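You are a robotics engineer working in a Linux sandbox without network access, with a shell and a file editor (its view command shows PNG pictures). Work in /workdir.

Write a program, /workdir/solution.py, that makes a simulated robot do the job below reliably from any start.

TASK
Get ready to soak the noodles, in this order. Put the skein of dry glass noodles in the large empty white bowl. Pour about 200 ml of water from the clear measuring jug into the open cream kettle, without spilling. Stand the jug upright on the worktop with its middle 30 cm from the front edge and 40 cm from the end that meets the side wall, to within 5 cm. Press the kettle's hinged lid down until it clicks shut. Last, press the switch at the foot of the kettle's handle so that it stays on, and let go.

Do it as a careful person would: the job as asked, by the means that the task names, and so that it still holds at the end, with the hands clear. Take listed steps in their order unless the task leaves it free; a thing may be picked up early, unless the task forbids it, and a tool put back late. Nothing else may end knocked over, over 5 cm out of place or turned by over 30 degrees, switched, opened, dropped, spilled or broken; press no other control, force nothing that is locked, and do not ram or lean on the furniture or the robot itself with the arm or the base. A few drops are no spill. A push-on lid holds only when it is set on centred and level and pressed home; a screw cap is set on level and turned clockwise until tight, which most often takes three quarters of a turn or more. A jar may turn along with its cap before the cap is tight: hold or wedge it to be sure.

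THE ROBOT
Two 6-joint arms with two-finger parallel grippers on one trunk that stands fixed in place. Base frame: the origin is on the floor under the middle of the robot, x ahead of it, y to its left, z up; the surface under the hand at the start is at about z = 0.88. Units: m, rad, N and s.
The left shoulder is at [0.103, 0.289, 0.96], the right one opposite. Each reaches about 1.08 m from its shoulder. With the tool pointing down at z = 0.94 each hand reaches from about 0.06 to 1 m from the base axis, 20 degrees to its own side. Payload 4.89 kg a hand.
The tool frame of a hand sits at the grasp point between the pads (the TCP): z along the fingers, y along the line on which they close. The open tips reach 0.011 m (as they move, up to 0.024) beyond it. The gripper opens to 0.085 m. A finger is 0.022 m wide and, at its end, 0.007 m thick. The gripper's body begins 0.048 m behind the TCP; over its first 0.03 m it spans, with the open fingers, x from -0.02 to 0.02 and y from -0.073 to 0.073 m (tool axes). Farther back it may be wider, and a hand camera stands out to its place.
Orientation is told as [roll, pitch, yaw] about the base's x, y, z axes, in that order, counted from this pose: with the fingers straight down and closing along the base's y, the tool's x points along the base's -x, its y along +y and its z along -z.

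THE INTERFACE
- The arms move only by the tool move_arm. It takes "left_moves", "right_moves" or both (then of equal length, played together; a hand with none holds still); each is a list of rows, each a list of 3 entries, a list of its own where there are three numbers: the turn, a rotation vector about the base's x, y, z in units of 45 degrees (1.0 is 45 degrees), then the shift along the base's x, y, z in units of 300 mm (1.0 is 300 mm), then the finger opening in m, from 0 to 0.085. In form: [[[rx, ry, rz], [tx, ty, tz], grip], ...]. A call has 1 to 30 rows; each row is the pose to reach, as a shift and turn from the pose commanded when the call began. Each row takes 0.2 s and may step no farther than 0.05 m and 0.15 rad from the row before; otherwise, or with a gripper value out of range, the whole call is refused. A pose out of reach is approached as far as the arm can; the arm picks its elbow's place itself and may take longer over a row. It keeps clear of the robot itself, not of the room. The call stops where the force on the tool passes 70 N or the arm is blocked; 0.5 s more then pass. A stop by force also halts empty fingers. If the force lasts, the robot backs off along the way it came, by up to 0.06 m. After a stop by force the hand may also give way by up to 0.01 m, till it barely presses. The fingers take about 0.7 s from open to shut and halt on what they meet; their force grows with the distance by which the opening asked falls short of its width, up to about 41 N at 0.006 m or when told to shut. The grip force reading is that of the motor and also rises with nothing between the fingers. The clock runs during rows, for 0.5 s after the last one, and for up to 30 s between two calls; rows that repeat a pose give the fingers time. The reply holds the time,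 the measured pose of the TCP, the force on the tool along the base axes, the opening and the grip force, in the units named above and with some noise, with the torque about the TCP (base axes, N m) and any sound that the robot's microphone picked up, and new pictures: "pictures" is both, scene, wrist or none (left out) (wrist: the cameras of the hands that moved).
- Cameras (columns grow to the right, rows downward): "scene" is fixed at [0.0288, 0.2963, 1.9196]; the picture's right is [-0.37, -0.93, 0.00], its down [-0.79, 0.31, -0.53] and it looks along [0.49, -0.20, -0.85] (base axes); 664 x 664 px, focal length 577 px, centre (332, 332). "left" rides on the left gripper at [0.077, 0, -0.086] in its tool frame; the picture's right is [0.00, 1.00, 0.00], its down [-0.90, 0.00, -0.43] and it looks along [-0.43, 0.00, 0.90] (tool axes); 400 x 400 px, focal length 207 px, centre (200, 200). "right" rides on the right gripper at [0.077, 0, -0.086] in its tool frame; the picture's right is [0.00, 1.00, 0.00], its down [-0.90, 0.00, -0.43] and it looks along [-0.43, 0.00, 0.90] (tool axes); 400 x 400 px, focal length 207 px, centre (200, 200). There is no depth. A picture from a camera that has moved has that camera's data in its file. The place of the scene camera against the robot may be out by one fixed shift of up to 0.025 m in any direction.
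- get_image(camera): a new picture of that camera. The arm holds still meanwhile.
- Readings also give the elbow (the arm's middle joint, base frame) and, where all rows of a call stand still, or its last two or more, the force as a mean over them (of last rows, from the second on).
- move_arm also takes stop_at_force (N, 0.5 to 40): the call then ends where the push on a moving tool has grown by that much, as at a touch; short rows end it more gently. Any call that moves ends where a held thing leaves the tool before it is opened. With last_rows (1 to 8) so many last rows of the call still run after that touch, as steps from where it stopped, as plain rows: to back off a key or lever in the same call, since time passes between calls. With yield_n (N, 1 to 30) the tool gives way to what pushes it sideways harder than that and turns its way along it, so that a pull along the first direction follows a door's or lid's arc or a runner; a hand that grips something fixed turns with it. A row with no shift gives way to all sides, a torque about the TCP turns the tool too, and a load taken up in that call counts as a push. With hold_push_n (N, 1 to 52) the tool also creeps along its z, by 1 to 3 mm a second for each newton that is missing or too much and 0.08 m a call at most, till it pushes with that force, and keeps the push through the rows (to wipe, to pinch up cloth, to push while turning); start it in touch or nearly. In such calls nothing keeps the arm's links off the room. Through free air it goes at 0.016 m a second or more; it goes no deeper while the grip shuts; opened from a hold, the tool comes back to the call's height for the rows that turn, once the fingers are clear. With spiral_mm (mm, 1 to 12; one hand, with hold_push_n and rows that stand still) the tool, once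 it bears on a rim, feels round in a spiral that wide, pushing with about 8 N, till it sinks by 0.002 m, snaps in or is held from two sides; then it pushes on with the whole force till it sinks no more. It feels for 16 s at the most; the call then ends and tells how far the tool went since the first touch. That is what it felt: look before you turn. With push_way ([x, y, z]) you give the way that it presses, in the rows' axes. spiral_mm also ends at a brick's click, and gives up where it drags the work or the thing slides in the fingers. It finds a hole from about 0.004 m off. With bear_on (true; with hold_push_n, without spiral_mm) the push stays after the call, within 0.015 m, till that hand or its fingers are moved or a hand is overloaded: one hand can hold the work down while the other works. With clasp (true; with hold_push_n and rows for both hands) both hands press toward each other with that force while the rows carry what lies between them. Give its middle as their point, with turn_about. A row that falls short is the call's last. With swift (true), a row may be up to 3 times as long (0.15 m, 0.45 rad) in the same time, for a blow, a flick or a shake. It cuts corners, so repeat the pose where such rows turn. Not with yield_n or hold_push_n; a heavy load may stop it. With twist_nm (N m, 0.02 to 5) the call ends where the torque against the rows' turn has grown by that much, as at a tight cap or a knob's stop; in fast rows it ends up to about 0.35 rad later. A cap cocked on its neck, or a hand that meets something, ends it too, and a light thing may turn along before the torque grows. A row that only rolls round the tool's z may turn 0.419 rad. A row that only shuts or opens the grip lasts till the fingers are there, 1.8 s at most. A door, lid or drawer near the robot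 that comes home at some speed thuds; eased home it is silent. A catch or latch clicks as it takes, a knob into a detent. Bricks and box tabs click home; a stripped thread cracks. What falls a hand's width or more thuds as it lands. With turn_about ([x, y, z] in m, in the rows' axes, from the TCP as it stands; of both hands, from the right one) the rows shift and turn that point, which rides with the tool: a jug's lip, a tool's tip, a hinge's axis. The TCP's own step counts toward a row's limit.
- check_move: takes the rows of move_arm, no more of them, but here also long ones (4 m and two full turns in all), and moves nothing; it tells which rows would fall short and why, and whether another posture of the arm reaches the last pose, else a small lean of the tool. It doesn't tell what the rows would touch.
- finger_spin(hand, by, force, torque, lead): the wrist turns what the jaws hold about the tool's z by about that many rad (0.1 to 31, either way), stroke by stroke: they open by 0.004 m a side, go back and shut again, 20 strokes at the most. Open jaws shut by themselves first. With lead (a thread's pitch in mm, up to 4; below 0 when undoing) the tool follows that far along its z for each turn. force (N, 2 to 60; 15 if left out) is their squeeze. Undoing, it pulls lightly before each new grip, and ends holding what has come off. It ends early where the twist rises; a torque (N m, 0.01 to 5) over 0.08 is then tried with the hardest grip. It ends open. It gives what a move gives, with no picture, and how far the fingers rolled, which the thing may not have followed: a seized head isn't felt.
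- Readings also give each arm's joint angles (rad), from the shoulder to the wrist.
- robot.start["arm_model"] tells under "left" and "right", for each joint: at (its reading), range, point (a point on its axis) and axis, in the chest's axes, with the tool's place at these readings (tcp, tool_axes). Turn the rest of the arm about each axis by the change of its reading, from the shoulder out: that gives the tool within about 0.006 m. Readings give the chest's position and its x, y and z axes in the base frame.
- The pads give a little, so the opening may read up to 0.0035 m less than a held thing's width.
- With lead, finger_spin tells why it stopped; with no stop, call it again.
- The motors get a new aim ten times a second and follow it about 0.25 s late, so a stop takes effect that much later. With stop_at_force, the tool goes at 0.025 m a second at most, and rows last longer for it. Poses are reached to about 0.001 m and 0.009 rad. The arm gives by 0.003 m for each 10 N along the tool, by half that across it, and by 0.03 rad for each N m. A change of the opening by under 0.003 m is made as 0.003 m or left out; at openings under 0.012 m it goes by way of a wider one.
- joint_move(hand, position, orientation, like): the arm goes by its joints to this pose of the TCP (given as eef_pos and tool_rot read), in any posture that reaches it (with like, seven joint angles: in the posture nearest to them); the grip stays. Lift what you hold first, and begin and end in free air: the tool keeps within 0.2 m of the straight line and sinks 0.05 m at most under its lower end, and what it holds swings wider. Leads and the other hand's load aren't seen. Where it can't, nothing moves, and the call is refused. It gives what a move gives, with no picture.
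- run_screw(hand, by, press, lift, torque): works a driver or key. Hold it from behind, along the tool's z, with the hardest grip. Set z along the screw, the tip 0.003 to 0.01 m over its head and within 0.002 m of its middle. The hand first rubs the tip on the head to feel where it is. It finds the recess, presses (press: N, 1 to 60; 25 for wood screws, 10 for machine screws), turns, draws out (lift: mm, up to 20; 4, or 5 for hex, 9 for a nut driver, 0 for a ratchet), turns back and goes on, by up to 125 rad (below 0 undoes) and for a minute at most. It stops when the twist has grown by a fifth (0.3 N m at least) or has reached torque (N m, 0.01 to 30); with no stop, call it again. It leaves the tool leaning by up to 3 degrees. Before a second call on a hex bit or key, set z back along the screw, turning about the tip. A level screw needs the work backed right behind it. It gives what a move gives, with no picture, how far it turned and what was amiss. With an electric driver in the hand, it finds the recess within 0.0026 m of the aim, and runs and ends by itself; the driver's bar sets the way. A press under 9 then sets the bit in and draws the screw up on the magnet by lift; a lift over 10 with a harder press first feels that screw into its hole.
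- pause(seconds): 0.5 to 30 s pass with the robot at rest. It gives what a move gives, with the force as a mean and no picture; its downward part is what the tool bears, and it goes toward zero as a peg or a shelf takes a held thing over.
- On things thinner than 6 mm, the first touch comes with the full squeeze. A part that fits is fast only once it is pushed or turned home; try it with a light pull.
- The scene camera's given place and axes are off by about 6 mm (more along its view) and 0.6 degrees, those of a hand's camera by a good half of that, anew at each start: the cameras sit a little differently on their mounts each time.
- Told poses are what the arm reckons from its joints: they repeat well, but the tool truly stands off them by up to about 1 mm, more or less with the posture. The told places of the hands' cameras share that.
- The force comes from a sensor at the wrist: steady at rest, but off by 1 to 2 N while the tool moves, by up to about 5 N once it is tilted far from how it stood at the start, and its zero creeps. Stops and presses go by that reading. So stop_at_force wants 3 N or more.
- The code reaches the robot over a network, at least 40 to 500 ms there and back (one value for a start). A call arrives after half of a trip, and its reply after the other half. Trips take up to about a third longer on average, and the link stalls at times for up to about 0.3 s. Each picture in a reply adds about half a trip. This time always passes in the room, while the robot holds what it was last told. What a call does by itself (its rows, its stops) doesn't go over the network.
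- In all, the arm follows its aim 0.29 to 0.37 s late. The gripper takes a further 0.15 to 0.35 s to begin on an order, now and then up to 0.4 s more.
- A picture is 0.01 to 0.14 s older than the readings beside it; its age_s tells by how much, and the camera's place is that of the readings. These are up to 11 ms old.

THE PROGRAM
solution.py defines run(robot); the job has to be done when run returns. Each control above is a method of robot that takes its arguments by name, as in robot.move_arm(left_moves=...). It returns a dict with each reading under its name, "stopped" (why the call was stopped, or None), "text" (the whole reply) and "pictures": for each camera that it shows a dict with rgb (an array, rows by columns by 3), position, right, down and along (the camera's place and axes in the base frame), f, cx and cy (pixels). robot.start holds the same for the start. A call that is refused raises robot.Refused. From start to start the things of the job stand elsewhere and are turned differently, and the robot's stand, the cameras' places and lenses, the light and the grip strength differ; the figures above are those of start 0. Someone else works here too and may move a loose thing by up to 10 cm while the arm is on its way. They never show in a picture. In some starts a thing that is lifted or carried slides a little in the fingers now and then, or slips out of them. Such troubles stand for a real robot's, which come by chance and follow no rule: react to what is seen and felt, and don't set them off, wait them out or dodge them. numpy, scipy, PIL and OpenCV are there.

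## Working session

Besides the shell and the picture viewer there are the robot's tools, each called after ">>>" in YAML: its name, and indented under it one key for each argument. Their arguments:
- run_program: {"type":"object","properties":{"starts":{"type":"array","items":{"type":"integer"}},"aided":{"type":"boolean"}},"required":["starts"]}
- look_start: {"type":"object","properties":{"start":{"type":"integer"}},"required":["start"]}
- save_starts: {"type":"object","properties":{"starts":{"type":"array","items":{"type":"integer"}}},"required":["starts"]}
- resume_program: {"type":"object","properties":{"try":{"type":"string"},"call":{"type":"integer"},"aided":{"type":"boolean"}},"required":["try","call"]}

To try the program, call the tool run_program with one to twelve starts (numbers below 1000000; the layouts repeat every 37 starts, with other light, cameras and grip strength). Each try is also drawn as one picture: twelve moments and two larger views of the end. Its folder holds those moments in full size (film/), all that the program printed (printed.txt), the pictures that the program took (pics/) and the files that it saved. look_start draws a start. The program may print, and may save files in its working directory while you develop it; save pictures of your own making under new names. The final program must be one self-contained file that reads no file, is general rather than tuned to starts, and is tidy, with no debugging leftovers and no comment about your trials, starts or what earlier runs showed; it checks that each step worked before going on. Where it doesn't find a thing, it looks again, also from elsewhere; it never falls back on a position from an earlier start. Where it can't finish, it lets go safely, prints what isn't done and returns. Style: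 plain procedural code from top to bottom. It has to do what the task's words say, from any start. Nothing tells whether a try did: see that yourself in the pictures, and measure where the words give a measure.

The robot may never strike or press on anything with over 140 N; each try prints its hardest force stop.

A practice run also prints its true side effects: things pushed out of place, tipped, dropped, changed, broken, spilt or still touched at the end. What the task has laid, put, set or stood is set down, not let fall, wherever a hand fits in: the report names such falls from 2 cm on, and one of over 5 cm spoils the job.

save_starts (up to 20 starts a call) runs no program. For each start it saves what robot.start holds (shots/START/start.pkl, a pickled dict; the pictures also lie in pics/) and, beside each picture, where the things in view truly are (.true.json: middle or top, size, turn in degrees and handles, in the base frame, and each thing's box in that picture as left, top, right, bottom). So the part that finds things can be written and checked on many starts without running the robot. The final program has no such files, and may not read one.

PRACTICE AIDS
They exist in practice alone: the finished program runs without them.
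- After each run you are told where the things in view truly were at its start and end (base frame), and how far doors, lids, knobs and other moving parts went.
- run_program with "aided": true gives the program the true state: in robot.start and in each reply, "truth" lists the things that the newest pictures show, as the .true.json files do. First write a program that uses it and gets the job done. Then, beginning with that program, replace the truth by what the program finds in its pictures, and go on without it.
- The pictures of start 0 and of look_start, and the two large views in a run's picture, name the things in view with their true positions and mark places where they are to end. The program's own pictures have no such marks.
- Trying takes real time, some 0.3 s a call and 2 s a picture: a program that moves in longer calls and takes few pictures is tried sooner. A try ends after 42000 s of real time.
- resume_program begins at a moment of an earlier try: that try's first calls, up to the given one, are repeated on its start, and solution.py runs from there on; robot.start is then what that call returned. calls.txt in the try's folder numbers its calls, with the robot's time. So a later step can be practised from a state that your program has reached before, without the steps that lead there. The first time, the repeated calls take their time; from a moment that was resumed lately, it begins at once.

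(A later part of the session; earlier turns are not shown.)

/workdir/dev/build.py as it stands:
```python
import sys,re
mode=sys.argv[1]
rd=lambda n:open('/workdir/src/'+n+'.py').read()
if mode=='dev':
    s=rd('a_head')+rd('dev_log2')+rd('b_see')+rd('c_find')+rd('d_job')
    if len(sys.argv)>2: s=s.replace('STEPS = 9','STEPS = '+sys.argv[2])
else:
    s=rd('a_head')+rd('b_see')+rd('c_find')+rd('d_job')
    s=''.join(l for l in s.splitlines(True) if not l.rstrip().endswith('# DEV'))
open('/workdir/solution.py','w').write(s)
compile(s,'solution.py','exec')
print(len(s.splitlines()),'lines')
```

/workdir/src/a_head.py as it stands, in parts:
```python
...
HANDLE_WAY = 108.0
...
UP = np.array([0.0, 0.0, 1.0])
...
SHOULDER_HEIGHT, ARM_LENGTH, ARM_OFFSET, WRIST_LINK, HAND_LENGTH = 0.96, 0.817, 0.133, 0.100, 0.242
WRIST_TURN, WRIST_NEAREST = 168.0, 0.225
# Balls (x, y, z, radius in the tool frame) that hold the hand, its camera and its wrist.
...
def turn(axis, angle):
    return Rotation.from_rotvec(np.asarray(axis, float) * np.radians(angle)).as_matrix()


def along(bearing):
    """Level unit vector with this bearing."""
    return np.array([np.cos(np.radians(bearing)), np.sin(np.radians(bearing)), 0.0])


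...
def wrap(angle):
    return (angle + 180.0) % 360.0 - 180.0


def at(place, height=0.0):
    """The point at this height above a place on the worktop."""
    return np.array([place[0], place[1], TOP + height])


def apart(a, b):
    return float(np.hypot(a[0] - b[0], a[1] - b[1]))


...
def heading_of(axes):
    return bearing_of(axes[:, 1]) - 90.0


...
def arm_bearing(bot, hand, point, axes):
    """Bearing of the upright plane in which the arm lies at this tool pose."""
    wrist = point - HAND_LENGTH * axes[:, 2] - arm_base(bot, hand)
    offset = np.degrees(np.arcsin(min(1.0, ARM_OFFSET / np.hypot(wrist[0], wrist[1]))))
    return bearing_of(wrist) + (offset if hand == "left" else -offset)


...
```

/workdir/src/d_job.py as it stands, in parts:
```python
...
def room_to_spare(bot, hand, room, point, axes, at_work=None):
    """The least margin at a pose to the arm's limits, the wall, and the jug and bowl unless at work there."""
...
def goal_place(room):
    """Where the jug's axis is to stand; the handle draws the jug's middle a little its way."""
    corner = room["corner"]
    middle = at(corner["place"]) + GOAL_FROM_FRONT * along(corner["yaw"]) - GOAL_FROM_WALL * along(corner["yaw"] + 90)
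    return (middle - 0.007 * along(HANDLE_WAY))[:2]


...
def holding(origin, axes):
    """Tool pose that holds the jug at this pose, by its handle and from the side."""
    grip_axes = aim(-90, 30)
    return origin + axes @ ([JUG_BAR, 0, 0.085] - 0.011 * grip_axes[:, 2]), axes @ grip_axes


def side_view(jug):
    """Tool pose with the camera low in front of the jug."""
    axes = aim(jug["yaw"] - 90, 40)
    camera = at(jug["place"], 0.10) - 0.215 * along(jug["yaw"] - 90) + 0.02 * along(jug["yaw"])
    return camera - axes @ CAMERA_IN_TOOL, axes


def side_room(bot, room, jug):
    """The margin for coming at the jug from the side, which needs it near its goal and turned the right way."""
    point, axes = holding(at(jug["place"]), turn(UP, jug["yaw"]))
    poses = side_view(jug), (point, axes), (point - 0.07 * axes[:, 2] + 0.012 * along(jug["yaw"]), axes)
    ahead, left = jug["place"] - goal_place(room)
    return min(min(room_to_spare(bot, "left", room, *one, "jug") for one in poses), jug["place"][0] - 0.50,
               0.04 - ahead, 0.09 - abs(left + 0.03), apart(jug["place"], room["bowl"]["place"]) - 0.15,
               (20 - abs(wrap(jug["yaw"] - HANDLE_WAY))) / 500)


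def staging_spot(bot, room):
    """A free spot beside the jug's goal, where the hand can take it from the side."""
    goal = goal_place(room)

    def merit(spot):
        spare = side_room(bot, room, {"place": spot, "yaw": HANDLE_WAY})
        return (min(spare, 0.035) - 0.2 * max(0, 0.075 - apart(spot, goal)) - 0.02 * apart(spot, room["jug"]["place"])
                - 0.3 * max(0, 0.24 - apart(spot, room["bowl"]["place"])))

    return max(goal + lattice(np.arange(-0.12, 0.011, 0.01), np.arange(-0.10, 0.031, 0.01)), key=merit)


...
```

```bash
cd /workdir && python - <<'E'
p='src/d_job.py'; s=open(p).read()
old=s[s.index('def side_room'):s.index('def staging_spot')]
new='''def side_room(bot, room, jug):
    """The margin for coming at the jug from the side, which needs it near its goal and turned the right way."""
    point, axes = holding(at(jug["place"]), turn(UP, jug["yaw"]))
    poses = side_view(jug), (point, axes), (point - 0.07 * axes[:, 2] + 0.012 * along(jug["yaw"]), axes)
    spare = min(room_to_spare(bot, "left", room, *one, "jug") for one in poses)
    fold = abs(wrap(heading_of(axes) - arm_bearing(bot, "left", *poses[-1])))
    ahead, left = jug["place"] - goal_place(room)
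    return min(spare, (WRIST_FOLD - fold) / 300, (20 - abs(wrap(jug["yaw"] - HANDLE_WAY))) / 500,
               jug["place"][0] - 0.50, 0.04 - ahead, 0.09 - abs(left + 0.03),
               apart(jug["place"], room["bowl"]["place"]) - 0.15)


'''
s=s.replace(old,new); open(p,'w').write(s)
p='src/a_head.py'; s=open(p).read()
s=s.replace("WRIST_TURN, WRIST_NEAREST = 168.0, 0.225","WRIST_TURN, WRIST_FOLD, WRIST_NEAREST = 168.0, 64.0, 0.225"); open(p,'w').write(s)
E
cd dev && time python mock.py n 0 1 2 2>&1 | cut -c1-330
```

```text
0 None t199 pick left 0.024 [ 0.  0. -1.] | drop left 0.012 [ 0.  0. -1.] | slide [1.60e-02 1.07e+02 0.00e+00] [0.54138948 0.16294292] |  {}
1 None t201 pick left 0.025 [ 0.  0. -1.] | drop left 0.012 [ 0.  0. -1.] | slide [ 1.30e-02 -1.16e+02  1.80e+02] [0.54138948 0.11294292] |  {}
2 None t174 pick left 0.024 [ 0.  0. -1.] | drop left 0.012 [ 0.  0. -1.] |  {}
3 None t194 pick left 0.024 [ 0.  0. -1.] | drop left 0.012 [ 0.  0. -1.] | slide [ 1.6e-02 -4.5e+01  1.8e+02] [0.61138948 0.11294292] |  {}
4 None t201 pick right 0.023 [ 0.  0. -1.] | drop right 0.012 [ 0.  0. -1.] | slide [1.9e-02 2.4e+01 0.0e+00] [0.54138948 0.11294292] |  {}
5 None t201 pick left 0.024 [ 0.  0. -1.] | drop left 0.009 [ 0.  0. -1.] | slide [ 0.02 -3.    0.  ] [0.62138948 0.11294292] |  {}
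6 None t209 pick left 0.017 [ 0.1   0.1  -0.99] | drop left 0.008 [ 0.16 -0.07 -0.98] | slide [1.20e-02 1.99e+02 0.00e+00] [0.54138948 0.11294292] |  {}
7 None t210 pick right 0.021 [ 0.  0. -1.] | drop right 0.012 [ 0.  0. -1.] | slide [ 0.02 -1.    0.  ] [0.54138948 0.11294292] |  {}
8 None t209 pick right 0.025 [ 0.  0. -1.] | drop right 0.012 [ 0.  0. -1.] | slide [1.9e-02 2.8e+01 0.0e+00] [0.54138948 0.11294292] |  {}
9 None t221 pick right 0.024 [ 0.  0. -1.] | drop right 0.012 [ 0.  0. -1.] | slide [1.20e-02 1.98e+02 0.00e+00] [0.54138948 0.11294292] |  {}
10 None t202 pick left 0.023 [ 0.  0. -1.] | drop left 0.012 [ 0.  0. -1.] | slide [1.50e-02 1.32e+02 0.00e+00] [0.54138948 0.21294292] |  {}
11 None t198 pick left 0.024 [ 0.  0. -1.] | drop left 0.012 [ 0.  0. -1.] | slide [0.02 8.   0.  ] [0.54138948 0.11294292] |  {}
12 None t214 pick right 0.024 [ 0.  0. -1.] | drop right 0.012 [ 0.  0. -1.] | slide [1.3e-02 1.8e+02 0.0e+00] [0.54138948 0.14294292] |  {}
14 None t209 pick left 0.021 [-0.2  -0.06 -0.98] | drop left 0.012 [-0.15  0.14 -0.98] | slide [1.30e-02 1.77e+02 0.00e+00] [0.54138948 0.17294292] |  {}
15 None t214 pick right 0.021 [ 0.  0. -1.] | drop right 0.012 [ 0.  0. -1.] | slide [1.40e-02 1.41e+02 0.00e+00] [0.54138948 0.11294292] |  {}
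16 None t194 pick left 0.023 [ 0.  0. -1.] | drop left 0.012 [ 0.  0. -1.] | slide [ 0.02 -8.    0.  ] [0.54138948 0.11294292] |  {}
17 None t194 pick left 0.024 [ 0.  0. -1.] | drop left 0.012 [ 0.  0. -1.] | slide [1.8e-02 5.1e+01 0.0e+00] [0.54138948 0.11294292] |  {}
18 None t198 pick left 0.025 [ 0.  0. -1.] | drop left 0.012 [ 0.  0. -1.] | slide [ 1.5e-02 -7.3e+01  1.8e+02] [0.55138948 0.11294292] |  {}
19 None t205 pick left 0.024 [ 0.  0. -1.] | drop left 0.012 [ 0.  0. -1.] | slide [1.40e-02 1.49e+02 0.00e+00] [0.54138948 0.11294292] |  {}
21 None t199 pick left 0.024 [ 0.  0. -1.] | drop left 0.012 [ 0.  0. -1.] | slide [1.60e-02 1.08e+02 0.00e+00] [0.55138948 0.16294292] |  {}
22 None t204 pick left 0.024 [ 0.  0. -1.] | drop left 0.012 [ 0.  0. -1.] | slide [ 1.30e-02 -1.19e+02  1.80e+02] [0.54138948 0.16294292] |  {}
23 None t197 pick left 0.025 [ 0.  0. -1.] | drop left 0.012 [ 0.  0. -1.] | slide [1.50e-02 1.19e+02 0.00e+00] [0.54138948 0.16294292] |  {}
24 None t211 pick right 0.024 [ 0.  0. -1.] | drop right 0.012 [ 0.  0. -1.] | slide [1.60e-02 1.12e+02 0.00e+00] [0.54138948 0.11294292] |  {}
25 None t195 pick left 0.025 [ 0.  0. -1.] | drop left 0.012 [ 0.  0. -1.] | slide [1.8e-02 5.5e+01 0.0e+00] [0.54138948 0.16294292] |  {}
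26 None t212 pick right 0.025 [ 0.  0. -1.] | drop right 0.012 [ 0.  0. -1.] | slide [ 1.30e-02 -1.25e+02  1.80e+02] [0.54138948 0.14294292] |  {}
27 None t209 pick right 0.023 [ 0.  0. -1.] | drop right 0.012 [ 0.  0. -1.] | slide [1.9e-02 3.3e+01 0.0e+00] [0.54138948 0.14294292] |  {}
28 None t210 pick left 0.024 [ 0.  0. -1.] | drop left 0.012 [ 0.  0. -1.] | slide [1.30e-02 1.86e+02 0.00e+00] [0.61138948 0.11294292] |  {}
29 None t207 pick left 0.024 [ 0.  0. -1.] | drop left 0.012 [ 0.  0. -1.] | slide [1.20e-02 1.88e+02 0.00e+00] [0.54138948 0.17294292] |  {}
30 None t208 pick left 0.025 [ 0.  0. -1.] | drop left 0.012 [ 0.  0. -1.] | slide [1.30e-02 1.82e+02 0.00e+00] [0.54138948 0.14294292] |  {}
31 None t193 pick left 0.021 [ 0.19 -0.07 -0.98] | drop left 0.01 [ 0.13 -0.16 -0.98] | slide [ 0.019 18.     0.   ] [0.54138948 0.16294292] |  {}
32 None t209 pick left 0.024 [ 0.  0. -1.] | drop left 0.012 [ 0.  0. -1.] | slide [1.2e-02 1.9e+02 0.0e+00] [0.54138948 0.16294292] |  {}
33 None t196 pick left 0.023 [ 0.  0. -1.] | drop left 0.012 [ 0.  0. -1.] | slide [1.8e-02 3.8e+01 0.0e+00] [0.54138948 0.11294292] |  {}
34 None t200 pick left 0.024 [ 0.  0. -1.] | drop left 0.012 [ 0.  0. -1.] | slide [ 1.20e-02 -1.45e+02  1.80e+02] [0.54138948 0.11294292] |  {}
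35 None t196 pick left 0.024 [ 0.  0. -1.] | drop left 0.012 [ 0.  0. -1.] | slide [ 1.4e-02 -8.7e+01  1.8e+02] [0.54138948 0.11294292] |  {}
36 None t207 pick right 0.024 [ 0.  0. -1.] | drop right 0.012 [ 0.  0. -1.] | slide [ 1.6e-02 -4.6e+01  1.8e+02] [0.54138948 0.11294292] |  {}
0 0 t200 pick left 0.024 [ 0.  0. -1.] | drop left 0.012 [ 0.  0. -1.] | slide [1.60e-02 1.07e+02 0.00e+00] [0.54138948 0.16294292] |  {}
1 0 t201 pick left 0.025 [ 0.  0. -1.] | drop left 0.012 [ 0.  0. -1.] | slide [ 1.30e-02 -1.16e+02  1.80e+02] [0.54138948 0.11294292] |  {}
2 0 t175 pick left 0.024 [ 0.  0. -1.] | drop left 0.012 [ 0.  0. -1.] |  {}
3 0 t194 pick left 0.024 [ 0.  0. -1.] | drop left 0.012 [ 0.  0. -1.] | slide [ 1.6e-02 -4.5e+01  1.8e+02] [0.61138948 0.11294292] |  {}
4 0 t201 pick right 0.024 [ 0.  0. -1.] | drop right 0.012 [ 0.  0. -1.] | slide [1.9e-02 2.4e+01 0.0e+00] [0.54138948 0.11294292] |  {}
5 0 t210 pick right 0.025 [ 0.  0. -1.] | drop right 0.012 [ 0.  0. -1.] | slide [ 0.02 -3.    0.  ] [0.62138948 0.11294292] |  {}
6 0 t208 pick left 0.025 [ 0.  0. -1.] | drop left 0.012 [ 0.  0. -1.] | slide [1.20e-02 1.99e+02 0.00e+00] [0.54138948 0.11294292] |  {}
7 0 t209 pick right 0.024 [ 0.  0. -1.] | drop right 0.012 [ 0.  0. -1.] | slide [ 0.02 -1.    0.  ] [0.54138948 0.11294292] |  {}
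8 0 t201 pick left 0.024 [ 0.  0. -1.] | drop left 0.012 [ 0.  0. -1.] | slide [1.9e-02 2.8e+01 0.0e+00] [0.54138948 0.11294292] |  {}
9 0 t223 pick right 0.019 [ 0.2  -0.06 -0.98] | drop right 0.01 [ 0.21 -0.   -0.98] | slide [1.20e-02 1.98e+02 0.00e+00] [0.54138948 0.11294292] |  {}
10 0 t203 pick left 0.02 [ 0.    0.21 -0.98] | drop left 0.01 [ 0.18 -0.1  -0.98] | slide [1.50e-02 1.32e+02 0.00e+00] [0.54138948 0.21294292] |  {}
11 0 t198 pick left 0.024 [ 0.  0. -1.] | drop left 0.012 [ 0.  0. -1.] | slide [0.02 8.   0.  ] [0.54138948 0.11294292] |  {}
12 0 t214 pick right 0.024 [ 0.  0. -1.] | drop right 0.012 [ 0.  0. -1.] | slide [1.3e-02 1.8e+02 0.0e+00] [0.54138948 0.14294292] |  {}
14 0 t210 pick left 0.025 [ 0.  0. -1.] | drop left 0.012 [ 0.  0. -1.] | slide [1.30e-02 1.77e+02 0.00e+00] [0.54138948 0.17294292] |  {}
15 0 t214 pick right 0.024 [ 0.  0. -1.] | drop right 0.012 [ 0.  0. -1.] | slide [1.40e-02 1.41e+02 0.00e+00] [0.54138948 0.11294292] |  {}
16 0 t195 pick left 0.023 [ 0.  0. -1.] | drop left 0.012 [ 0.  0. -1.] | slide [ 0.02 -8.    0.  ] [0.54138948 0.11294292] |  {}
17 0 t195 pick left 0.024 [ 0.  0. -1.] | drop left 0.012 [ 0.  0. -1.] | slide [1.8e-02 5.1e+01 0.0e+00] [0.54138948 0.11294292] |  {}
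18 0 t208 pick right 0.024 [ 0.  0. -1.] | drop right 0.012 [ 0.  0. -1.] | slide [ 1.5e-02 -7.3e+01  1.8e+02] [0.55138948 0.11294292] |  {}
19 0 t204 pick left 0.024 [ 0.  0. -1.] | drop left 0.012 [ 0.  0. -1.] | slide [1.40e-02 1.49e+02 0.00e+00] [0.54138948 0.11294292] |  {}
21 0 t199 pick left 0.023 [ 0.  0. -1.] | drop left 0.012 [ 0.  0. -1.] | slide [1.60e-02 1.08e+02 0.00e+00] [0.55138948 0.16294292] |  {}
22 0 t204 pick left 0.024 [ 0.  0. -1.] | drop left 0.012 [ 0.  0. -1.] | slide [ 1.30e-02 -1.19e+02  1.80e+02] [0.54138948 0.16294292] |  {}
23 0 t197 pick left 0.019 [-0.01 -0.14 -0.99] | drop left 0.008 [-0.11 -0.09 -0.99] | slide [1.50e-02 1.19e+02 0.00e+00] [0.54138948 0.16294292] |  {}
24 0 t211 pick right 0.021 [ 0.19  0.08 -0.98] | drop right 0.01 [ 0.21 -0.03 -0.98] | slide [1.60e-02 1.12e+02 0.00e+00] [0.54138948 0.11294292] |  {}
25 0 t196 pick left 0.025 [ 0.  0. -1.] | drop left 0.012 [ 0.  0. -1.] | slide [1.8e-02 5.5e+01 0.0e+00] [0.54138948 0.16294292] |  {}
26 0 t212 pick right 0.021 [ 0.06  0.2  -0.98] | drop right 0.01 [ 0.21 -0.   -0.98] | slide [ 1.30e-02 -1.25e+02  1.80e+02] [0.54138948 0.14294292] |  {}
27 0 t211 pick right 0.023 [ 0.  0. -1.] | drop right 0.012 [ 0.  0. -1.] | slide [1.9e-02 3.3e+01 0.0e+00] [0.54138948 0.14294292] |  {}
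28 0 t210 pick left 0.024 [ 0.  0. -1.] | drop left 0.012 [ 0.  0. -1.] | slide [1.30e-02 1.86e+02 0.00e+00] [0.61138948 0.11294292] |  {}
29 0 t207 pick left 0.024 [ 0.  0. -1.] | drop left 0.012 [ 0.  0. -1.] | slide [1.20e-02 1.88e+02 0.00e+00] [0.54138948 0.17294292] |  {}
30 0 t207 pick left 0.025 [ 0.  0. -1.] | drop left 0.012 [ 0.  0. -1.] | slide [1.30e-02 1.82e+02 0.00e+00] [0.54138948 0.14294292] |  {}
31 0 t193 pick left 0.025 [ 0.  0. -1.] | drop left 0.012 [ 0.  0. -1.] | slide [ 0.019 18.     0.   ] [0.54138948 0.16294292] |  {}
32 0 t209 pick left 0.023 [ 0.  0. -1.] | drop left 0.012 [ 0.  0. -1.] | slide [1.2e-02 1.9e+02 0.0e+00] [0.54138948 0.16294292] |  {}
33 0 t197 pick left 0.021 [-0.2   0.07 -0.98] | drop left 0.012 [-0.13  0.16 -0.98] | slide [1.8e-02 3.8e+01 0.0e+00] [0.54138948 0.11294292] |  {}
34 0 t209 pick right 0.024 [ 0.  0. -1.] | drop right 0.012 [ 0.  0. -1.] | slide [ 1.20e-02 -1.45e+02  1.80e+02] [0.54138948 0.11294292] |  {}
35 0 t196 pick left 0.024 [ 0.  0. -1.] | drop left 0.012 [ 0.  0. -1.] | slide [ 1.4e-02 -8.7e+01  1.8e+02] [0.54138948 0.11294292] |  {}
36 0 t206 pick right 0.022 [ 0.  0. -1.] | drop right 0.012 [ 0.  0. -1.] | slide [ 1.6e-02 -4.6e+01  1.8e+02] [0.54138948 0.11294292] |  {}
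0 1 t199 pick left 0.024 [ 0.  0. -1.] | drop left 0.012 [ 0.  0. -1.] | slide [1.60e-02 1.07e+02 0.00e+00] [0.54138948 0.16294292] |  {}
1 1 t200 pick left 0.025 [ 0.  0. -1.] | drop left 0.012 [ 0.  0. -1.] | slide [ 1.30e-02 -1.16e+02  1.80e+02] [0.54138948 0.11294292] |  {}
2 1 t174 pick left 0.024 [ 0.  0. -1.] | drop left 0.012 [ 0.  0. -1.] |  {}
3 1 t193 pick left 0.024 [ 0.  0. -1.] | drop left 0.012 [ 0.  0. -1.] | slide [ 1.6e-02 -4.5e+01  1.8e+02] [0.61138948 0.11294292] |  {}
4 1 t201 pick right 0.023 [ 0.  0. -1.] | drop right 0.012 [ 0.  0. -1.] | slide [1.9e-02 2.4e+01 0.0e+00] [0.54138948 0.11294292] |  {}
5 1 t211 pick right 0.021 [ 0.1   0.18 -0.98] | drop right 0.01 [ 0.21  0.01 -0.98] | slide [ 0.02 -3.    0.  ] [0.62138948 0.11294292] |  {}
6 1 t208 pick left 0.017 [ 0.1   0.1  -0.99] | drop left 0.008 [ 0.19 -0.05 -0.98] | slide [1.20e-02 1.99e+02 0.00e+00] [0.54138948 0.11294292] |  {}
7 1 t210 pick right 0.021 [ 0.  0. -1.] | drop right 0.012 [ 0.  0. -1.] | slide [ 0.02 -1.    0.  ] [0.54138948 0.11294292] |  {}
8 1 t201 pick left 0.024 [ 0.  0. -1.] | drop left 0.012 [ 0.  0. -1.] | slide [1.9e-02 2.8e+01 0.0e+00] [0.54138948 0.11294292] |  {}
9 1 t221 pick right 0.024 [ 0.  0. -1.] | drop right 0.012 [ 0.  0. -1.] | slide [1.20e-02 1.98e+02 0.00e+00] [0.54138948 0.11294292] |  {}
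10 1 t202 pick left 0.023 [ 0.  0. -1.] | drop left 0.012 [ 0.  0. -1.] | slide [1.50e-02 1.32e+02 0.00e+00] [0.54138948 0.15294292] |  {}
11 1 t198 pick left 0.024 [ 0.  0. -1.] | drop left 0.012 [ 0.  0. -1.] | slide [0.02 8.   0.  ] [0.54138948 0.11294292] |  {}
12 1 t215 pick right 0.024 [ 0.  0. -1.] | drop right 0.012 [ 0.  0. -1.] | slide [1.3e-02 1.8e+02 0.0e+00] [0.54138948 0.14294292] |  {}
14 1 t208 pick left 0.021 [-0.2  -0.06 -0.98] | drop left 0.012 [-0.18  0.1  -0.98] | slide [1.30e-02 1.77e+02 0.00e+00] [0.54138948 0.17294292] |  {}
15 1 t214 pick right 0.021 [ 0.  0. -1.] | drop right 0.012 [ 0.  0. -1.] | slide [1.40e-02 1.41e+02 0.00e+00] [0.54138948 0.11294292] |  {}
16 1 t194 pick left 0.023 [ 0.  0. -1.] | drop left 0.012 [ 0.  0. -1.] | slide [ 0.02 -8.    0.  ] [0.54138948 0.11294292] |  {}
17 1 t194 pick left 0.024 [ 0.  0. -1.] | drop left 0.012 [ 0.  0. -1.] | slide [1.8e-02 5.1e+01 0.0e+00] [0.54138948 0.11294292] |  {}
18 1 t209 pick right 0.024 [ 0.  0. -1.] | drop right 0.012 [ 0.  0. -1.] | slide [ 1.5e-02 -7.3e+01  1.8e+02] [0.55138948 0.11294292] |  {}
19 1 t206 pick left 0.024 [ 0.  0. -1.] | drop left 0.012 [ 0.  0. -1.] | slide [1.40e-02 1.49e+02 0.00e+00] [0.54138948 0.11294292] |  {}
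21 1 t198 pick left 0.024 [ 0.  0. -1.] | drop left 0.012 [ 0.  0. -1.] | slide [1.60e-02 1.08e+02 0.00e+00] [0.55138948 0.16294292] |  {}
22 1 t202 pick left 0.024 [ 0.  0. -1.] | drop left 0.012 [ 0.  0. -1.] | slide [ 1.30e-02 -1.19e+02  1.80e+02] [0.54138948 0.16294292] |  {}
23 1 t196 pick left 0.025 [ 0.  0. -1.] | drop left 0.012 [ 0.  0. -1.] | slide [1.50e-02 1.19e+02 0.00e+00] [0.54138948 0.16294292] |  {}
24 1 t211 pick right 0.024 [ 0.  0. -1.] | drop right 0.012 [ 0.  0. -1.] | slide [1.60e-02 1.12e+02 0.00e+00] [0.54138948 0.11294292] |  {}
25 1 t196 pick left 0.025 [ 0.  0. -1.] | drop left 0.012 [ 0.  0. -1.] | slide [1.8e-02 5.5e+01 0.0e+00] [0.54138948 0.16294292] |  {}
26 1 t212 pick right 0.025 [ 0.  0. -1.] | drop right 0.012 [ 0.  0. -1.] | slide [ 1.30e-02 -1.25e+02  1.80e+02] [0.54138948 0.14294292] |  {}
27 1 t209 pick right 0.023 [ 0.  0. -1.] | drop right 0.012 [ 0.  0. -1.] | slide [1.9e-02 3.3e+01 0.0e+00] [0.54138948 0.14294292] |  {}
28 1 t220 pick right 0.021 [ 0.  0. -1.] | drop right 0.012 [ 0.  0. -1.] | slide [1.30e-02 1.86e+02 0.00e+00] [0.61138948 0.11294292] |  {}
29 1 t207 pick left 0.024 [ 0.  0. -1.] | drop left 0.012 [ 0.  0. -1.] | slide [1.20e-02 1.88e+02 0.00e+00] [0.55138948 0.23294292] |  {}
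30 1 t208 pick left 0.025 [ 0.  0. -1.] | drop left 0.012 [ 0.  0. -1.] | slide [1.30e-02 1.82e+02 0.00e+00] [0.54138948 0.21294292] |  {}
31 1 t189 pick left 0.021 [ 0.19 -0.07 -0.98] | drop left 0.01 [ 0.17 -0.12 -0.98] | slide [ 0.019 18.     0.   ] [0.54138948 0.21294292] |  {}
32 1 t210 pick left 0.024 [ 0.  0. -1.] | drop left 0.012 [ 0.  0. -1.] | slide [1.2e-02 1.9e+02 0.0e+00] [0.54138948 0.16294292] |  {}
33 1 t197 pick left 0.023 [ 0.  0. -1.] | drop left 0.012 [ 0.  0. -1.] | slide [1.8e-02 3.8e+01 0.0e+00] [0.54138948 0.11294292] |  {}
34 1 t210 pick right 0.024 [ 0.  0. -1.] | drop right 0.012 [ 0.  0. -1.] | slide [ 1.20e-02 -1.45e+02  1.80e+02] [0.54138948 0.11294292] |  {}
35 1 t195 pick left 0.024 [ 0.  0. -1.] | drop left 0.012 [ 0.  0. -1.] | slide [ 1.4e-02 -8.7e+01  1.8e+02] [0.54138948 0.11294292] |  {}
36 1 t207 pick right 0.024 [ 0.  0. -1.] | drop right 0.012 [ 0.  0. -1.] | slide [ 1.6e-02 -4.6e+01  1.8e+02] [0.54138948 0.11294292] |  {}
0 2 t200 pick left 0.024 [ 0.  0. -1.] | drop left 0.012 [ 0.  0. -1.] | slide [1.60e-02 1.07e+02 0.00e+00] [0.54138948 0.16294292] |  {}
1 2 t200 pick left 0.025 [ 0.  0. -1.] | drop left 0.012 [ 0.  0. -1.] | slide [ 1.30e-02 -1.16e+02  1.80e+02] [0.54138948 0.11294292] |  {}
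2 2 t174 pick left 0.021 [ 0.  0. -1.] | drop left 0.012 [ 0.  0. -1.] |  {}
3 2 t194 pick left 0.018 [ 0.13 -0.16 -0.98] | drop left 0.01 [ 0.13 -0.16 -0.98] | slide [ 1.6e-02 -4.5e+01  1.8e+02] [0.56138948 0.13294292] |  {}
4 2 t204 pick right 0.024 [ 0.  0. -1.] | drop right 0.012 [ 0.  0. -1.] | slide [1.9e-02 2.4e+01 0.0e+00] [0.55138948 0.11294292] |  {}
5 2 t178 pick left 0.024 [ 0.  0. -1.] | drop left 0.009 [ 0.  0. -1.] |  {}
6 2 t209 pick left 0.011 [ 0.1   0.1  -0.99] | drop left 0.008 [ 0.16 -0.07 -0.98] | slide [1.20e-02 1.99e+02 0.00e+00] [0.54138948 0.11294292] |  {}
7 2 t214 pick right 0.021 [ 0.  0. -1.] | drop right 0.012 [ 0.  0. -1.] | slide [ 0.02 -1.    0.  ] [0.54138948 0.11294292] |  {}
8 2 t216 pick right 0.025 [ 0.  0. -1.] | drop right 0.012 [ 0.  0. -1.] | slide [1.9e-02 2.8e+01 0.0e+00] [0.54138948 0.11294292] |  {}
9 2 t222 pick right 0.024 [ 0.  0. -1.] | drop right 0.012 [ 0.  0. -1.] | slide [1.20e-02 1.98e+02 0.00e+00] [0.54138948 0.11294292] |  {}
10 2 t204 pick left 0.023 [ 0.  0. -1.] | drop left 0.012 [ 0.  0. -1.] | slide [5.00e-03 1.32e+02 0.00e+00] [0.54138948 0.21294292] |  {}
11 2 t201 pick left 0.015 [ 0.07 -0.24 -0.97] | drop left 0.007 [ 0.01 -0.25 -0.97] | slide [0.02 8.   0.  ] [0.54138948 0.11294292] |  {}
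12 2 t214 pick right 0.024 [ 0.  0. -1.] | drop right 0.012 [ 0.  0. -1.] | slide [1.3e-02 1.8e+02 0.0e+00] [0.54138948 0.14294292] |  {}
14 2 t209 pick left 0.025 [ 0.  0. -1.] | drop left 0.012 [ 0.  0. -1.] | slide [1.30e-02 1.77e+02 0.00e+00] [0.56138948 0.14294292] |  {}
15 2 t213 pick right 0.021 [ 0.  0. -1.] | drop right 0.012 [ 0.  0. -1.] | slide [1.40e-02 1.41e+02 0.00e+00] [0.54138948 0.11294292] |  {}
16 2 t197 pick left 0.023 [ 0.  0. -1.] | drop left 0.012 [ 0.  0. -1.] | slide [ 0.02 -8.    0.  ] [0.54138948 0.11294292] |  {}
17 2 t195 pick left 0.024 [ 0.  0. -1.] | drop left 0.012 [ 0.  0. -1.] | slide [1.8e-02 5.1e+01 0.0e+00] [0.54138948 0.11294292] |  {}
18 2 t197 pick left 0.025 [ 0.  0. -1.] | drop left 0.012 [ 0.  0. -1.] | slide [ 1.5e-02 -7.3e+01  1.8e+02] [0.55138948 0.11294292] |  {}
19 2 t204 pick left 0.024 [ 0.  0. -1.] | drop left 0.012 [ 0.  0. -1.] | slide [1.40e-02 1.49e+02 0.00e+00] [0.54138948 0.11294292] |  {}
21 2 t200 pick left 0.024 [ 0.  0. -1.] | drop left 0.012 [ 0.  0. -1.] | slide [1.60e-02 1.08e+02 0.00e+00] [0.54138948 0.16294292] |  {}
22 2 t206 pick left 0.024 [ 0.  0. -1.] | drop left 0.012 [ 0.  0. -1.] | slide [ 1.30e-02 -1.19e+02  1.80e+02] [0.54138948 0.16294292] |  {}
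23 2 t199 pick left 0.025 [ 0.  0. -1.] | drop left 0.012 [ 0.  0. -1.] | slide [1.50e-02 1.19e+02 0.00e+00] [0.54138948 0.16294292] |  {}
24 2 t210 pick right 0.024 [ 0.  0. -1.] | drop right 0.012 [ 0.  0. -1.] | slide [1.60e-02 1.12e+02 0.00e+00] [0.54138948 0.11294292] |  {}
25 2 t199 pick left 0.025 [ 0.  0. -1.] | drop left 0.012 [ 0.  0. -1.] | slide [1.8e-02 5.5e+01 0.0e+00] [0.54138948 0.16294292] |  {}
26 2 t212 pick right 0.025 [ 0.  0. -1.] | drop right 0.012 [ 0.  0. -1.] | slide [ 1.30e-02 -1.25e+02  1.80e+02] [0.54138948 0.11294292] |  {}
27 2 t213 pick right 0.023 [ 0.  0. -1.] | drop right 0.012 [ 0.  0. -1.] | slide [8.0e-03 3.3e+01 0.0e+00] [0.54138948 0.14294292] |  {}
28 2 t212 pick left 0.024 [ 0.  0. -1.] | drop left 0.012 [ 0.  0. -1.] | slide [1.30e-02 1.86e+02 0.00e+00] [0.54138948 0.11294292] |  {}
29 2 t208 pick left 0.024 [ 0.  0. -1.] | drop left 0.012 [ 0.  0. -1.] | slide [1.20e-02 1.88e+02 0.00e+00] [0.54138948 0.17294292] |  {}
30 2 t208 pick left 0.025 [ 0.  0. -1.] | drop left 0.012 [ 0.  0. -1.] | slide [1.30e-02 1.82e+02 0.00e+00] [0.54138948 0.14294292] |  {}
31 2 t190 pick left 0.025 [ 0.  0. -1.] | drop left 0.012 [ 0.  0. -1.] | slide [ 0.019 18.     0.   ] [0.54138948 0.16294292] |  {}
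32 2 t208 pick left 0.024 [ 0.  0. -1.] | drop left 0.012 [ 0.  0. -1.] | slide [-8.0e-03 -1.7e+02  1.8e+02] [0.54138948 0.16294292] |  {'jugbowl': (0.006, ['measure_water', 'slide_jug'])}
33 2 t198 pick left 0.023 [ 0.  0. -1.] | drop left 0.012 [ 0.  0. -1.] | slide [1.8e-02 3.8e+01 0.0e+00] [0.54138948 0.11294292] |  {}
34 2 t201 pick left 0.024 [ 0.  0. -1.] | drop left 0.012 [ 0.  0. -1.] | slide [ 1.20e-02 -1.45e+02  1.80e+02] [0.54138948 0.11294292] |  {}
35 2 t201 pick left 0.018 [-0.17 -0.12 -0.98] | drop left 0.01 [ 0.12 -0.17 -0.98] | slide [ 1.4e-02 -8.7e+01  1.8e+02] [0.54138948 0.11294292] |  {}
36 2 t205 pick right 0.022 [ 0.  0. -1.] | drop right 0.012 [ 0.  0. -1.] | slide [ 1.6e-02 -4.6e+01  1.8e+02] [0.54138948 0.11294292] |  {}
real	0m49.858s
user	0m49.564s
sys	0m0.387s
```

```bash
cd /workdir && python dev/build.py dev && ls runs | tail -5
```

```text
1201 lines
012_start0
012_start14
012_start35
012_start6
013_start0
```

>>> run_program:
  starts: [0,35,9,29,26,16]
  aided: true

```text
start 0: the program ran to its end; ended at 244 s after 99 calls; force stops 0; side effects: none; picture: runs/014_start0/film.png
truly, at the start (base frame, m): skein of dry glass noodles middle [0.348, 0.353, 0.895], turned 150.0 degrees; soaking bowl middle [0.334, -0.258, 0.922], turned 4.0 degrees; measuring jug middle [0.51, 0.269, 0.952], turned 1.0 degrees; kettle middle [0.925, 0.367, 0.994], turned -70.0 degrees; worktop left of the sink top [0.45, -0.05, 0.88], turned -90.0 degrees; kettle lid middle [0.933, 0.347, 1.152], turned to 82.0 degrees (shut 0.0, open 82.0); kettle switch middle [0.842, 0.312, 0.918], turned to 0.0 degrees (shut 0.0, open 14.0)
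truly, at the end (base frame, m): skein of dry glass noodles middle [0.333, -0.258, 0.926], turned 121.0 degrees; soaking bowl middle [0.334, -0.258, 0.922], turned 4.0 degrees; measuring jug middle [0.546, 0.258, 0.952], turned 108.0 degrees; kettle middle [0.925, 0.367, 0.994], turned -70.0 degrees; worktop left of the sink top [0.45, -0.05, 0.88], turned -90.0 degrees; kettle lid middle [0.916, 0.394, 1.095], turned to -0.0 degrees (shut 0.0, open 82.0); kettle switch middle [0.843, 0.312, 0.909], turned to 14.0 degrees (shut 0.0, open 14.0)
truly, parts that move: kettle lid turns from 0 (shut) to 82 (open) degrees: 82 at the start, -0 to 82 on the way, -0 at the end; kettle switch turns from 0 (shut) to 14 (open) degrees: 0 at the start, 0 to 14 on the way, 14 at the end; kitchen scale tare button slides from 0 (shut) to 2 (open) mm: -0 at the start, -0 to -0 on the way, -0 at the end; second top drawer slides from 0 (shut) to 475 (open) mm: 0 at the start, 0 to 0 on the way, 0 at the end; induction plate heat dial turns from 210 (shut) to 0 (open) degrees: 210 at the start, 210 to 210 on the way, 210 at the end; second second drawer slides from 0 (shut) to 475 (open) mm: 0 at the start, 0 to 0 on the way, 0 at the end
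POURED 204 of 294

start 35: the program ran to its end; ended at 242 s after 101 calls; force stops 0; side effects: none; picture: runs/014_start35/film.png
truly, at the start (base frame, m): skein of dry glass noodles middle [0.53, 0.329, 0.895], turned 36.0 degrees; soaking bowl middle [0.385, -0.29, 0.922], turned 39.0 degrees; measuring jug middle [0.453, 0.162, 0.952], turned -165.0 degrees; kettle middle [0.925, 0.317, 0.994], turned -70.0 degrees; worktop left of the sink top [0.45, -0.1, 0.88], turned -90.0 degrees; kettle lid middle [0.933, 0.297, 1.152], turned to 82.0 degrees (shut 0.0, open 82.0); kettle switch middle [0.842, 0.262, 0.918], turned to 0.0 degrees (shut 0.0, open 14.0)
truly, at the end (base frame, m): skein of dry glass noodles middle [0.385, -0.291, 0.926], turned -53.0 degrees; soaking bowl middle [0.385, -0.29, 0.922], turned 39.0 degrees; measuring jug middle [0.546, 0.208, 0.952], turned 108.0 degrees; kettle middle [0.925, 0.317, 0.994], turned -70.0 degrees; worktop left of the sink top [0.45, -0.1, 0.88], turned -90.0 degrees; kettle lid middle [0.916, 0.344, 1.095], turned to -0.0 degrees (shut 0.0, open 82.0); kettle switch middle [0.843, 0.263, 0.909], turned to 14.0 degrees (shut 0.0, open 14.0)
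truly, parts that move: kettle lid turns from 0 (shut) to 82 (open) degrees: 82 at the start, -0 to 82 on the way, -0 at the end; kettle switch turns from 0 (shut) to 14 (open) degrees: 0 at the start, 0 to 14 on the way, 14 at the end; induction plate heat dial turns from 210 (shut) to 0 (open) degrees: 210 at the start, 210 to 210 on the way, 210 at the end; kitchen scale tare button slides from 0 (shut) to 2 (open) mm: -0 at the start, -0 to -0 on the way, -0 at the end
POURED 201 of 300

start 9: the program ran to its end; ended at 117 s after 58 calls; force stops 0; side effects: none; picture: runs/014_start9/film.png
truly, at the start (base frame, m): skein of dry glass noodles middle [0.403, 0.218, 0.895], turned -16.0 degrees; soaking bowl middle [0.473, -0.333, 0.922], turned -83.0 degrees; measuring jug middle [0.486, 0.036, 0.952], turned -90.0 degrees; kettle middle [0.925, 0.317, 0.994], turned -70.0 degrees; worktop left of the sink top [0.45, -0.1, 0.88], turned -90.0 degrees; kettle lid middle [0.933, 0.297, 1.152], turned to 82.0 degrees (shut 0.0, open 82.0); kettle switch middle [0.842, 0.262, 0.918], turned to 0.0 degrees (shut 0.0, open 14.0)
truly, at the end (base frame, m): skein of dry glass noodles middle [0.404, 0.218, 0.895], turned -16.0 degrees; soaking bowl middle [0.473, -0.333, 0.922], turned -83.0 degrees; measuring jug middle [0.486, 0.036, 0.952], turned -90.0 degrees; kettle middle [0.925, 0.317, 0.994], turned -70.0 degrees; worktop left of the sink top [0.45, -0.1, 0.88], turned -90.0 degrees; kettle lid middle [0.933, 0.297, 1.152], turned to 82.0 degrees (shut 0.0, open 82.0); kettle switch middle [0.842, 0.262, 0.918], turned to 0.0 degrees (shut 0.0, open 14.0)
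truly, parts that move: kettle lid turns from 0 (shut) to 82 (open) degrees: 82 at the start, 82 to 82 on the way, 82 at the end; kettle switch turns from 0 (shut) to 14 (open) degrees: 0 at the start, 0 to 0 on the way, 0 at the end; induction plate heat dial turns from 210 (shut) to 0 (open) degrees: 210 at the start, 210 to 210 on the way, 210 at the end; kitchen scale tare button slides from 0 (shut) to 2 (open) mm: -0 at the start, -0 to -0 on the way, -0 at the end
Stopped: the bowl isn't seen at one place twice. Not done: skein into the bowl, water into the kettle, jug to its place, lid shut, kettle switched on.

start 29: the program ran to its end; ended at 250 s after 100 calls; force stops 0; side effects: none; picture: runs/014_start29/film.png
truly, at the start (base frame, m): skein of dry glass noodles middle [0.316, 0.298, 0.895], turned 66.0 degrees; soaking bowl middle [0.371, -0.03, 0.922], turned 90.0 degrees; measuring jug middle [0.496, 0.304, 0.952], turned -80.0 degrees; kettle middle [0.925, 0.367, 0.994], turned -70.0 degrees; worktop left of the sink top [0.45, -0.05, 0.88], turned -90.0 degrees; kettle lid middle [0.933, 0.347, 1.152], turned to 82.0 degrees (shut 0.0, open 82.0); kettle switch middle [0.842, 0.312, 0.918], turned to 0.0 degrees (shut 0.0, open 14.0)
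truly, at the end (base frame, m): skein of dry glass noodles middle [0.369, -0.027, 0.926], turned -38.0 degrees; soaking bowl middle [0.371, -0.03, 0.922], turned 90.0 degrees; measuring jug middle [0.546, 0.26, 0.952], turned 109.0 degrees; kettle middle [0.925, 0.367, 0.994], turned -70.0 degrees; worktop left of the sink top [0.45, -0.05, 0.88], turned -90.0 degrees; kettle lid middle [0.916, 0.394, 1.095], turned to -0.0 degrees (shut 0.0, open 82.0); kettle switch middle [0.843, 0.313, 0.909], turned to 14.0 degrees (shut 0.0, open 14.0)
truly, parts that move: kettle lid turns from 0 (shut) to 82 (open) degrees: 82 at the start, -0 to 82 on the way, -0 at the end; kettle switch turns from 0 (shut) to 14 (open) degrees: 0 at the start, 0 to 14 on the way, 14 at the end; induction plate heat dial turns from 210 (shut) to 0 (open) degrees: 210 at the start, 210 to 210 on the way, 210 at the end; kitchen scale tare button slides from 0 (shut) to 2 (open) mm: -0 at the start, -0 to -0 on the way, -0 at the end
POURED 195 of 290

start 26: the program ran to its end; ended at 115 s after 61 calls; force stops 0; side effects: none; picture: runs/014_start26/film.png
truly, at the start (base frame, m): skein of dry glass noodles middle [0.35, 0.284, 0.895], turned 74.0 degrees; soaking bowl middle [0.529, -0.286, 0.922], turned 154.0 degrees; measuring jug middle [0.521, 0.152, 0.952], turned -127.0 degrees; kettle middle [0.975, 0.317, 0.994], turned -70.0 degrees; worktop left of the sink top [0.5, -0.1, 0.88], turned -90.0 degrees; kettle lid middle [0.983, 0.297, 1.152], turned to 82.0 degrees (shut 0.0, open 82.0); kettle switch middle [0.892, 0.262, 0.918], turned to 0.0 degrees (shut 0.0, open 14.0)
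truly, at the end (base frame, m): skein of dry glass noodles middle [0.35, 0.284, 0.895], turned 71.0 degrees; soaking bowl middle [0.529, -0.286, 0.922], turned 154.0 degrees; measuring jug middle [0.521, 0.152, 0.952], turned -127.0 degrees; kettle middle [0.975, 0.317, 0.994], turned -70.0 degrees; worktop left of the sink top [0.5, -0.1, 0.88], turned -90.0 degrees; kettle lid middle [0.983, 0.297, 1.152], turned to 82.0 degrees (shut 0.0, open 82.0); kettle switch middle [0.892, 0.262, 0.918], turned to 0.0 degrees (shut 0.0, open 14.0)
truly, parts that move: kettle lid turns from 0 (shut) to 82 (open) degrees: 82 at the start, 82 to 82 on the way, 82 at the end; kettle switch turns from 0 (shut) to 14 (open) degrees: 0 at the start, 0 to 0 on the way, 0 at the end; induction plate heat dial turns from 210 (shut) to 0 (open) degrees: 210 at the start, 210 to 210 on the way, 210 at the end; kitchen scale tare button slides from 0 (shut) to 2 (open) mm: -0 at the start, -0 to -0 on the way, -0 at the end
Stopped: the bowl isn't seen at one place twice. Not done: skein into the bowl, water into the kettle, jug to its place, lid shut, kettle switched on.

start 16: the program ran to its end; ended at 262 s after 101 calls; force stops 0; side effects: none; picture: runs/014_start16/film.png
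truly, at the start (base frame, m): skein of dry glass noodles middle [0.343, 0.314, 0.895], turned 99.0 degrees; soaking bowl middle [0.437, -0.135, 0.922], turned -74.0 degrees; measuring jug middle [0.5, 0.107, 0.952], turned 116.0 degrees; kettle middle [0.925, 0.317, 0.994], turned -70.0 degrees; worktop left of the sink top [0.45, -0.1, 0.88], turned -90.0 degrees; kettle lid middle [0.933, 0.297, 1.152], turned to 82.0 degrees (shut 0.0, open 82.0); kettle switch middle [0.842, 0.262, 0.918], turned to 0.0 degrees (shut 0.0, open 14.0)
truly, at the end (base frame, m): skein of dry glass noodles middle [0.435, -0.133, 0.925], turned 126.0 degrees; soaking bowl middle [0.437, -0.135, 0.922], turned -74.0 degrees; measuring jug middle [0.547, 0.208, 0.952], turned 109.0 degrees; kettle middle [0.925, 0.317, 0.994], turned -70.0 degrees; kettle lid middle [0.916, 0.344, 1.095], turned to -0.0 degrees (shut 0.0, open 82.0); kettle switch middle [0.843, 0.263, 0.909], turned to 14.0 degrees (shut 0.0, open 14.0)
truly, parts that move: kettle lid turns from 0 (shut) to 82 (open) degrees: 82 at the start, -0 to 82 on the way, -0 at the end; kettle switch turns from 0 (shut) to 14 (open) degrees: 0 at the start, 0 to 14 on the way, 14 at the end; induction plate heat dial turns from 210 (shut) to 0 (open) degrees: 210 at the start, 210 to 210 on the way, 210 at the end; kitchen scale tare button slides from 0 (shut) to 2 (open) mm: -0 at the start, -0 to -0 on the way, -0 at the end
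POURED 198 of 281
```

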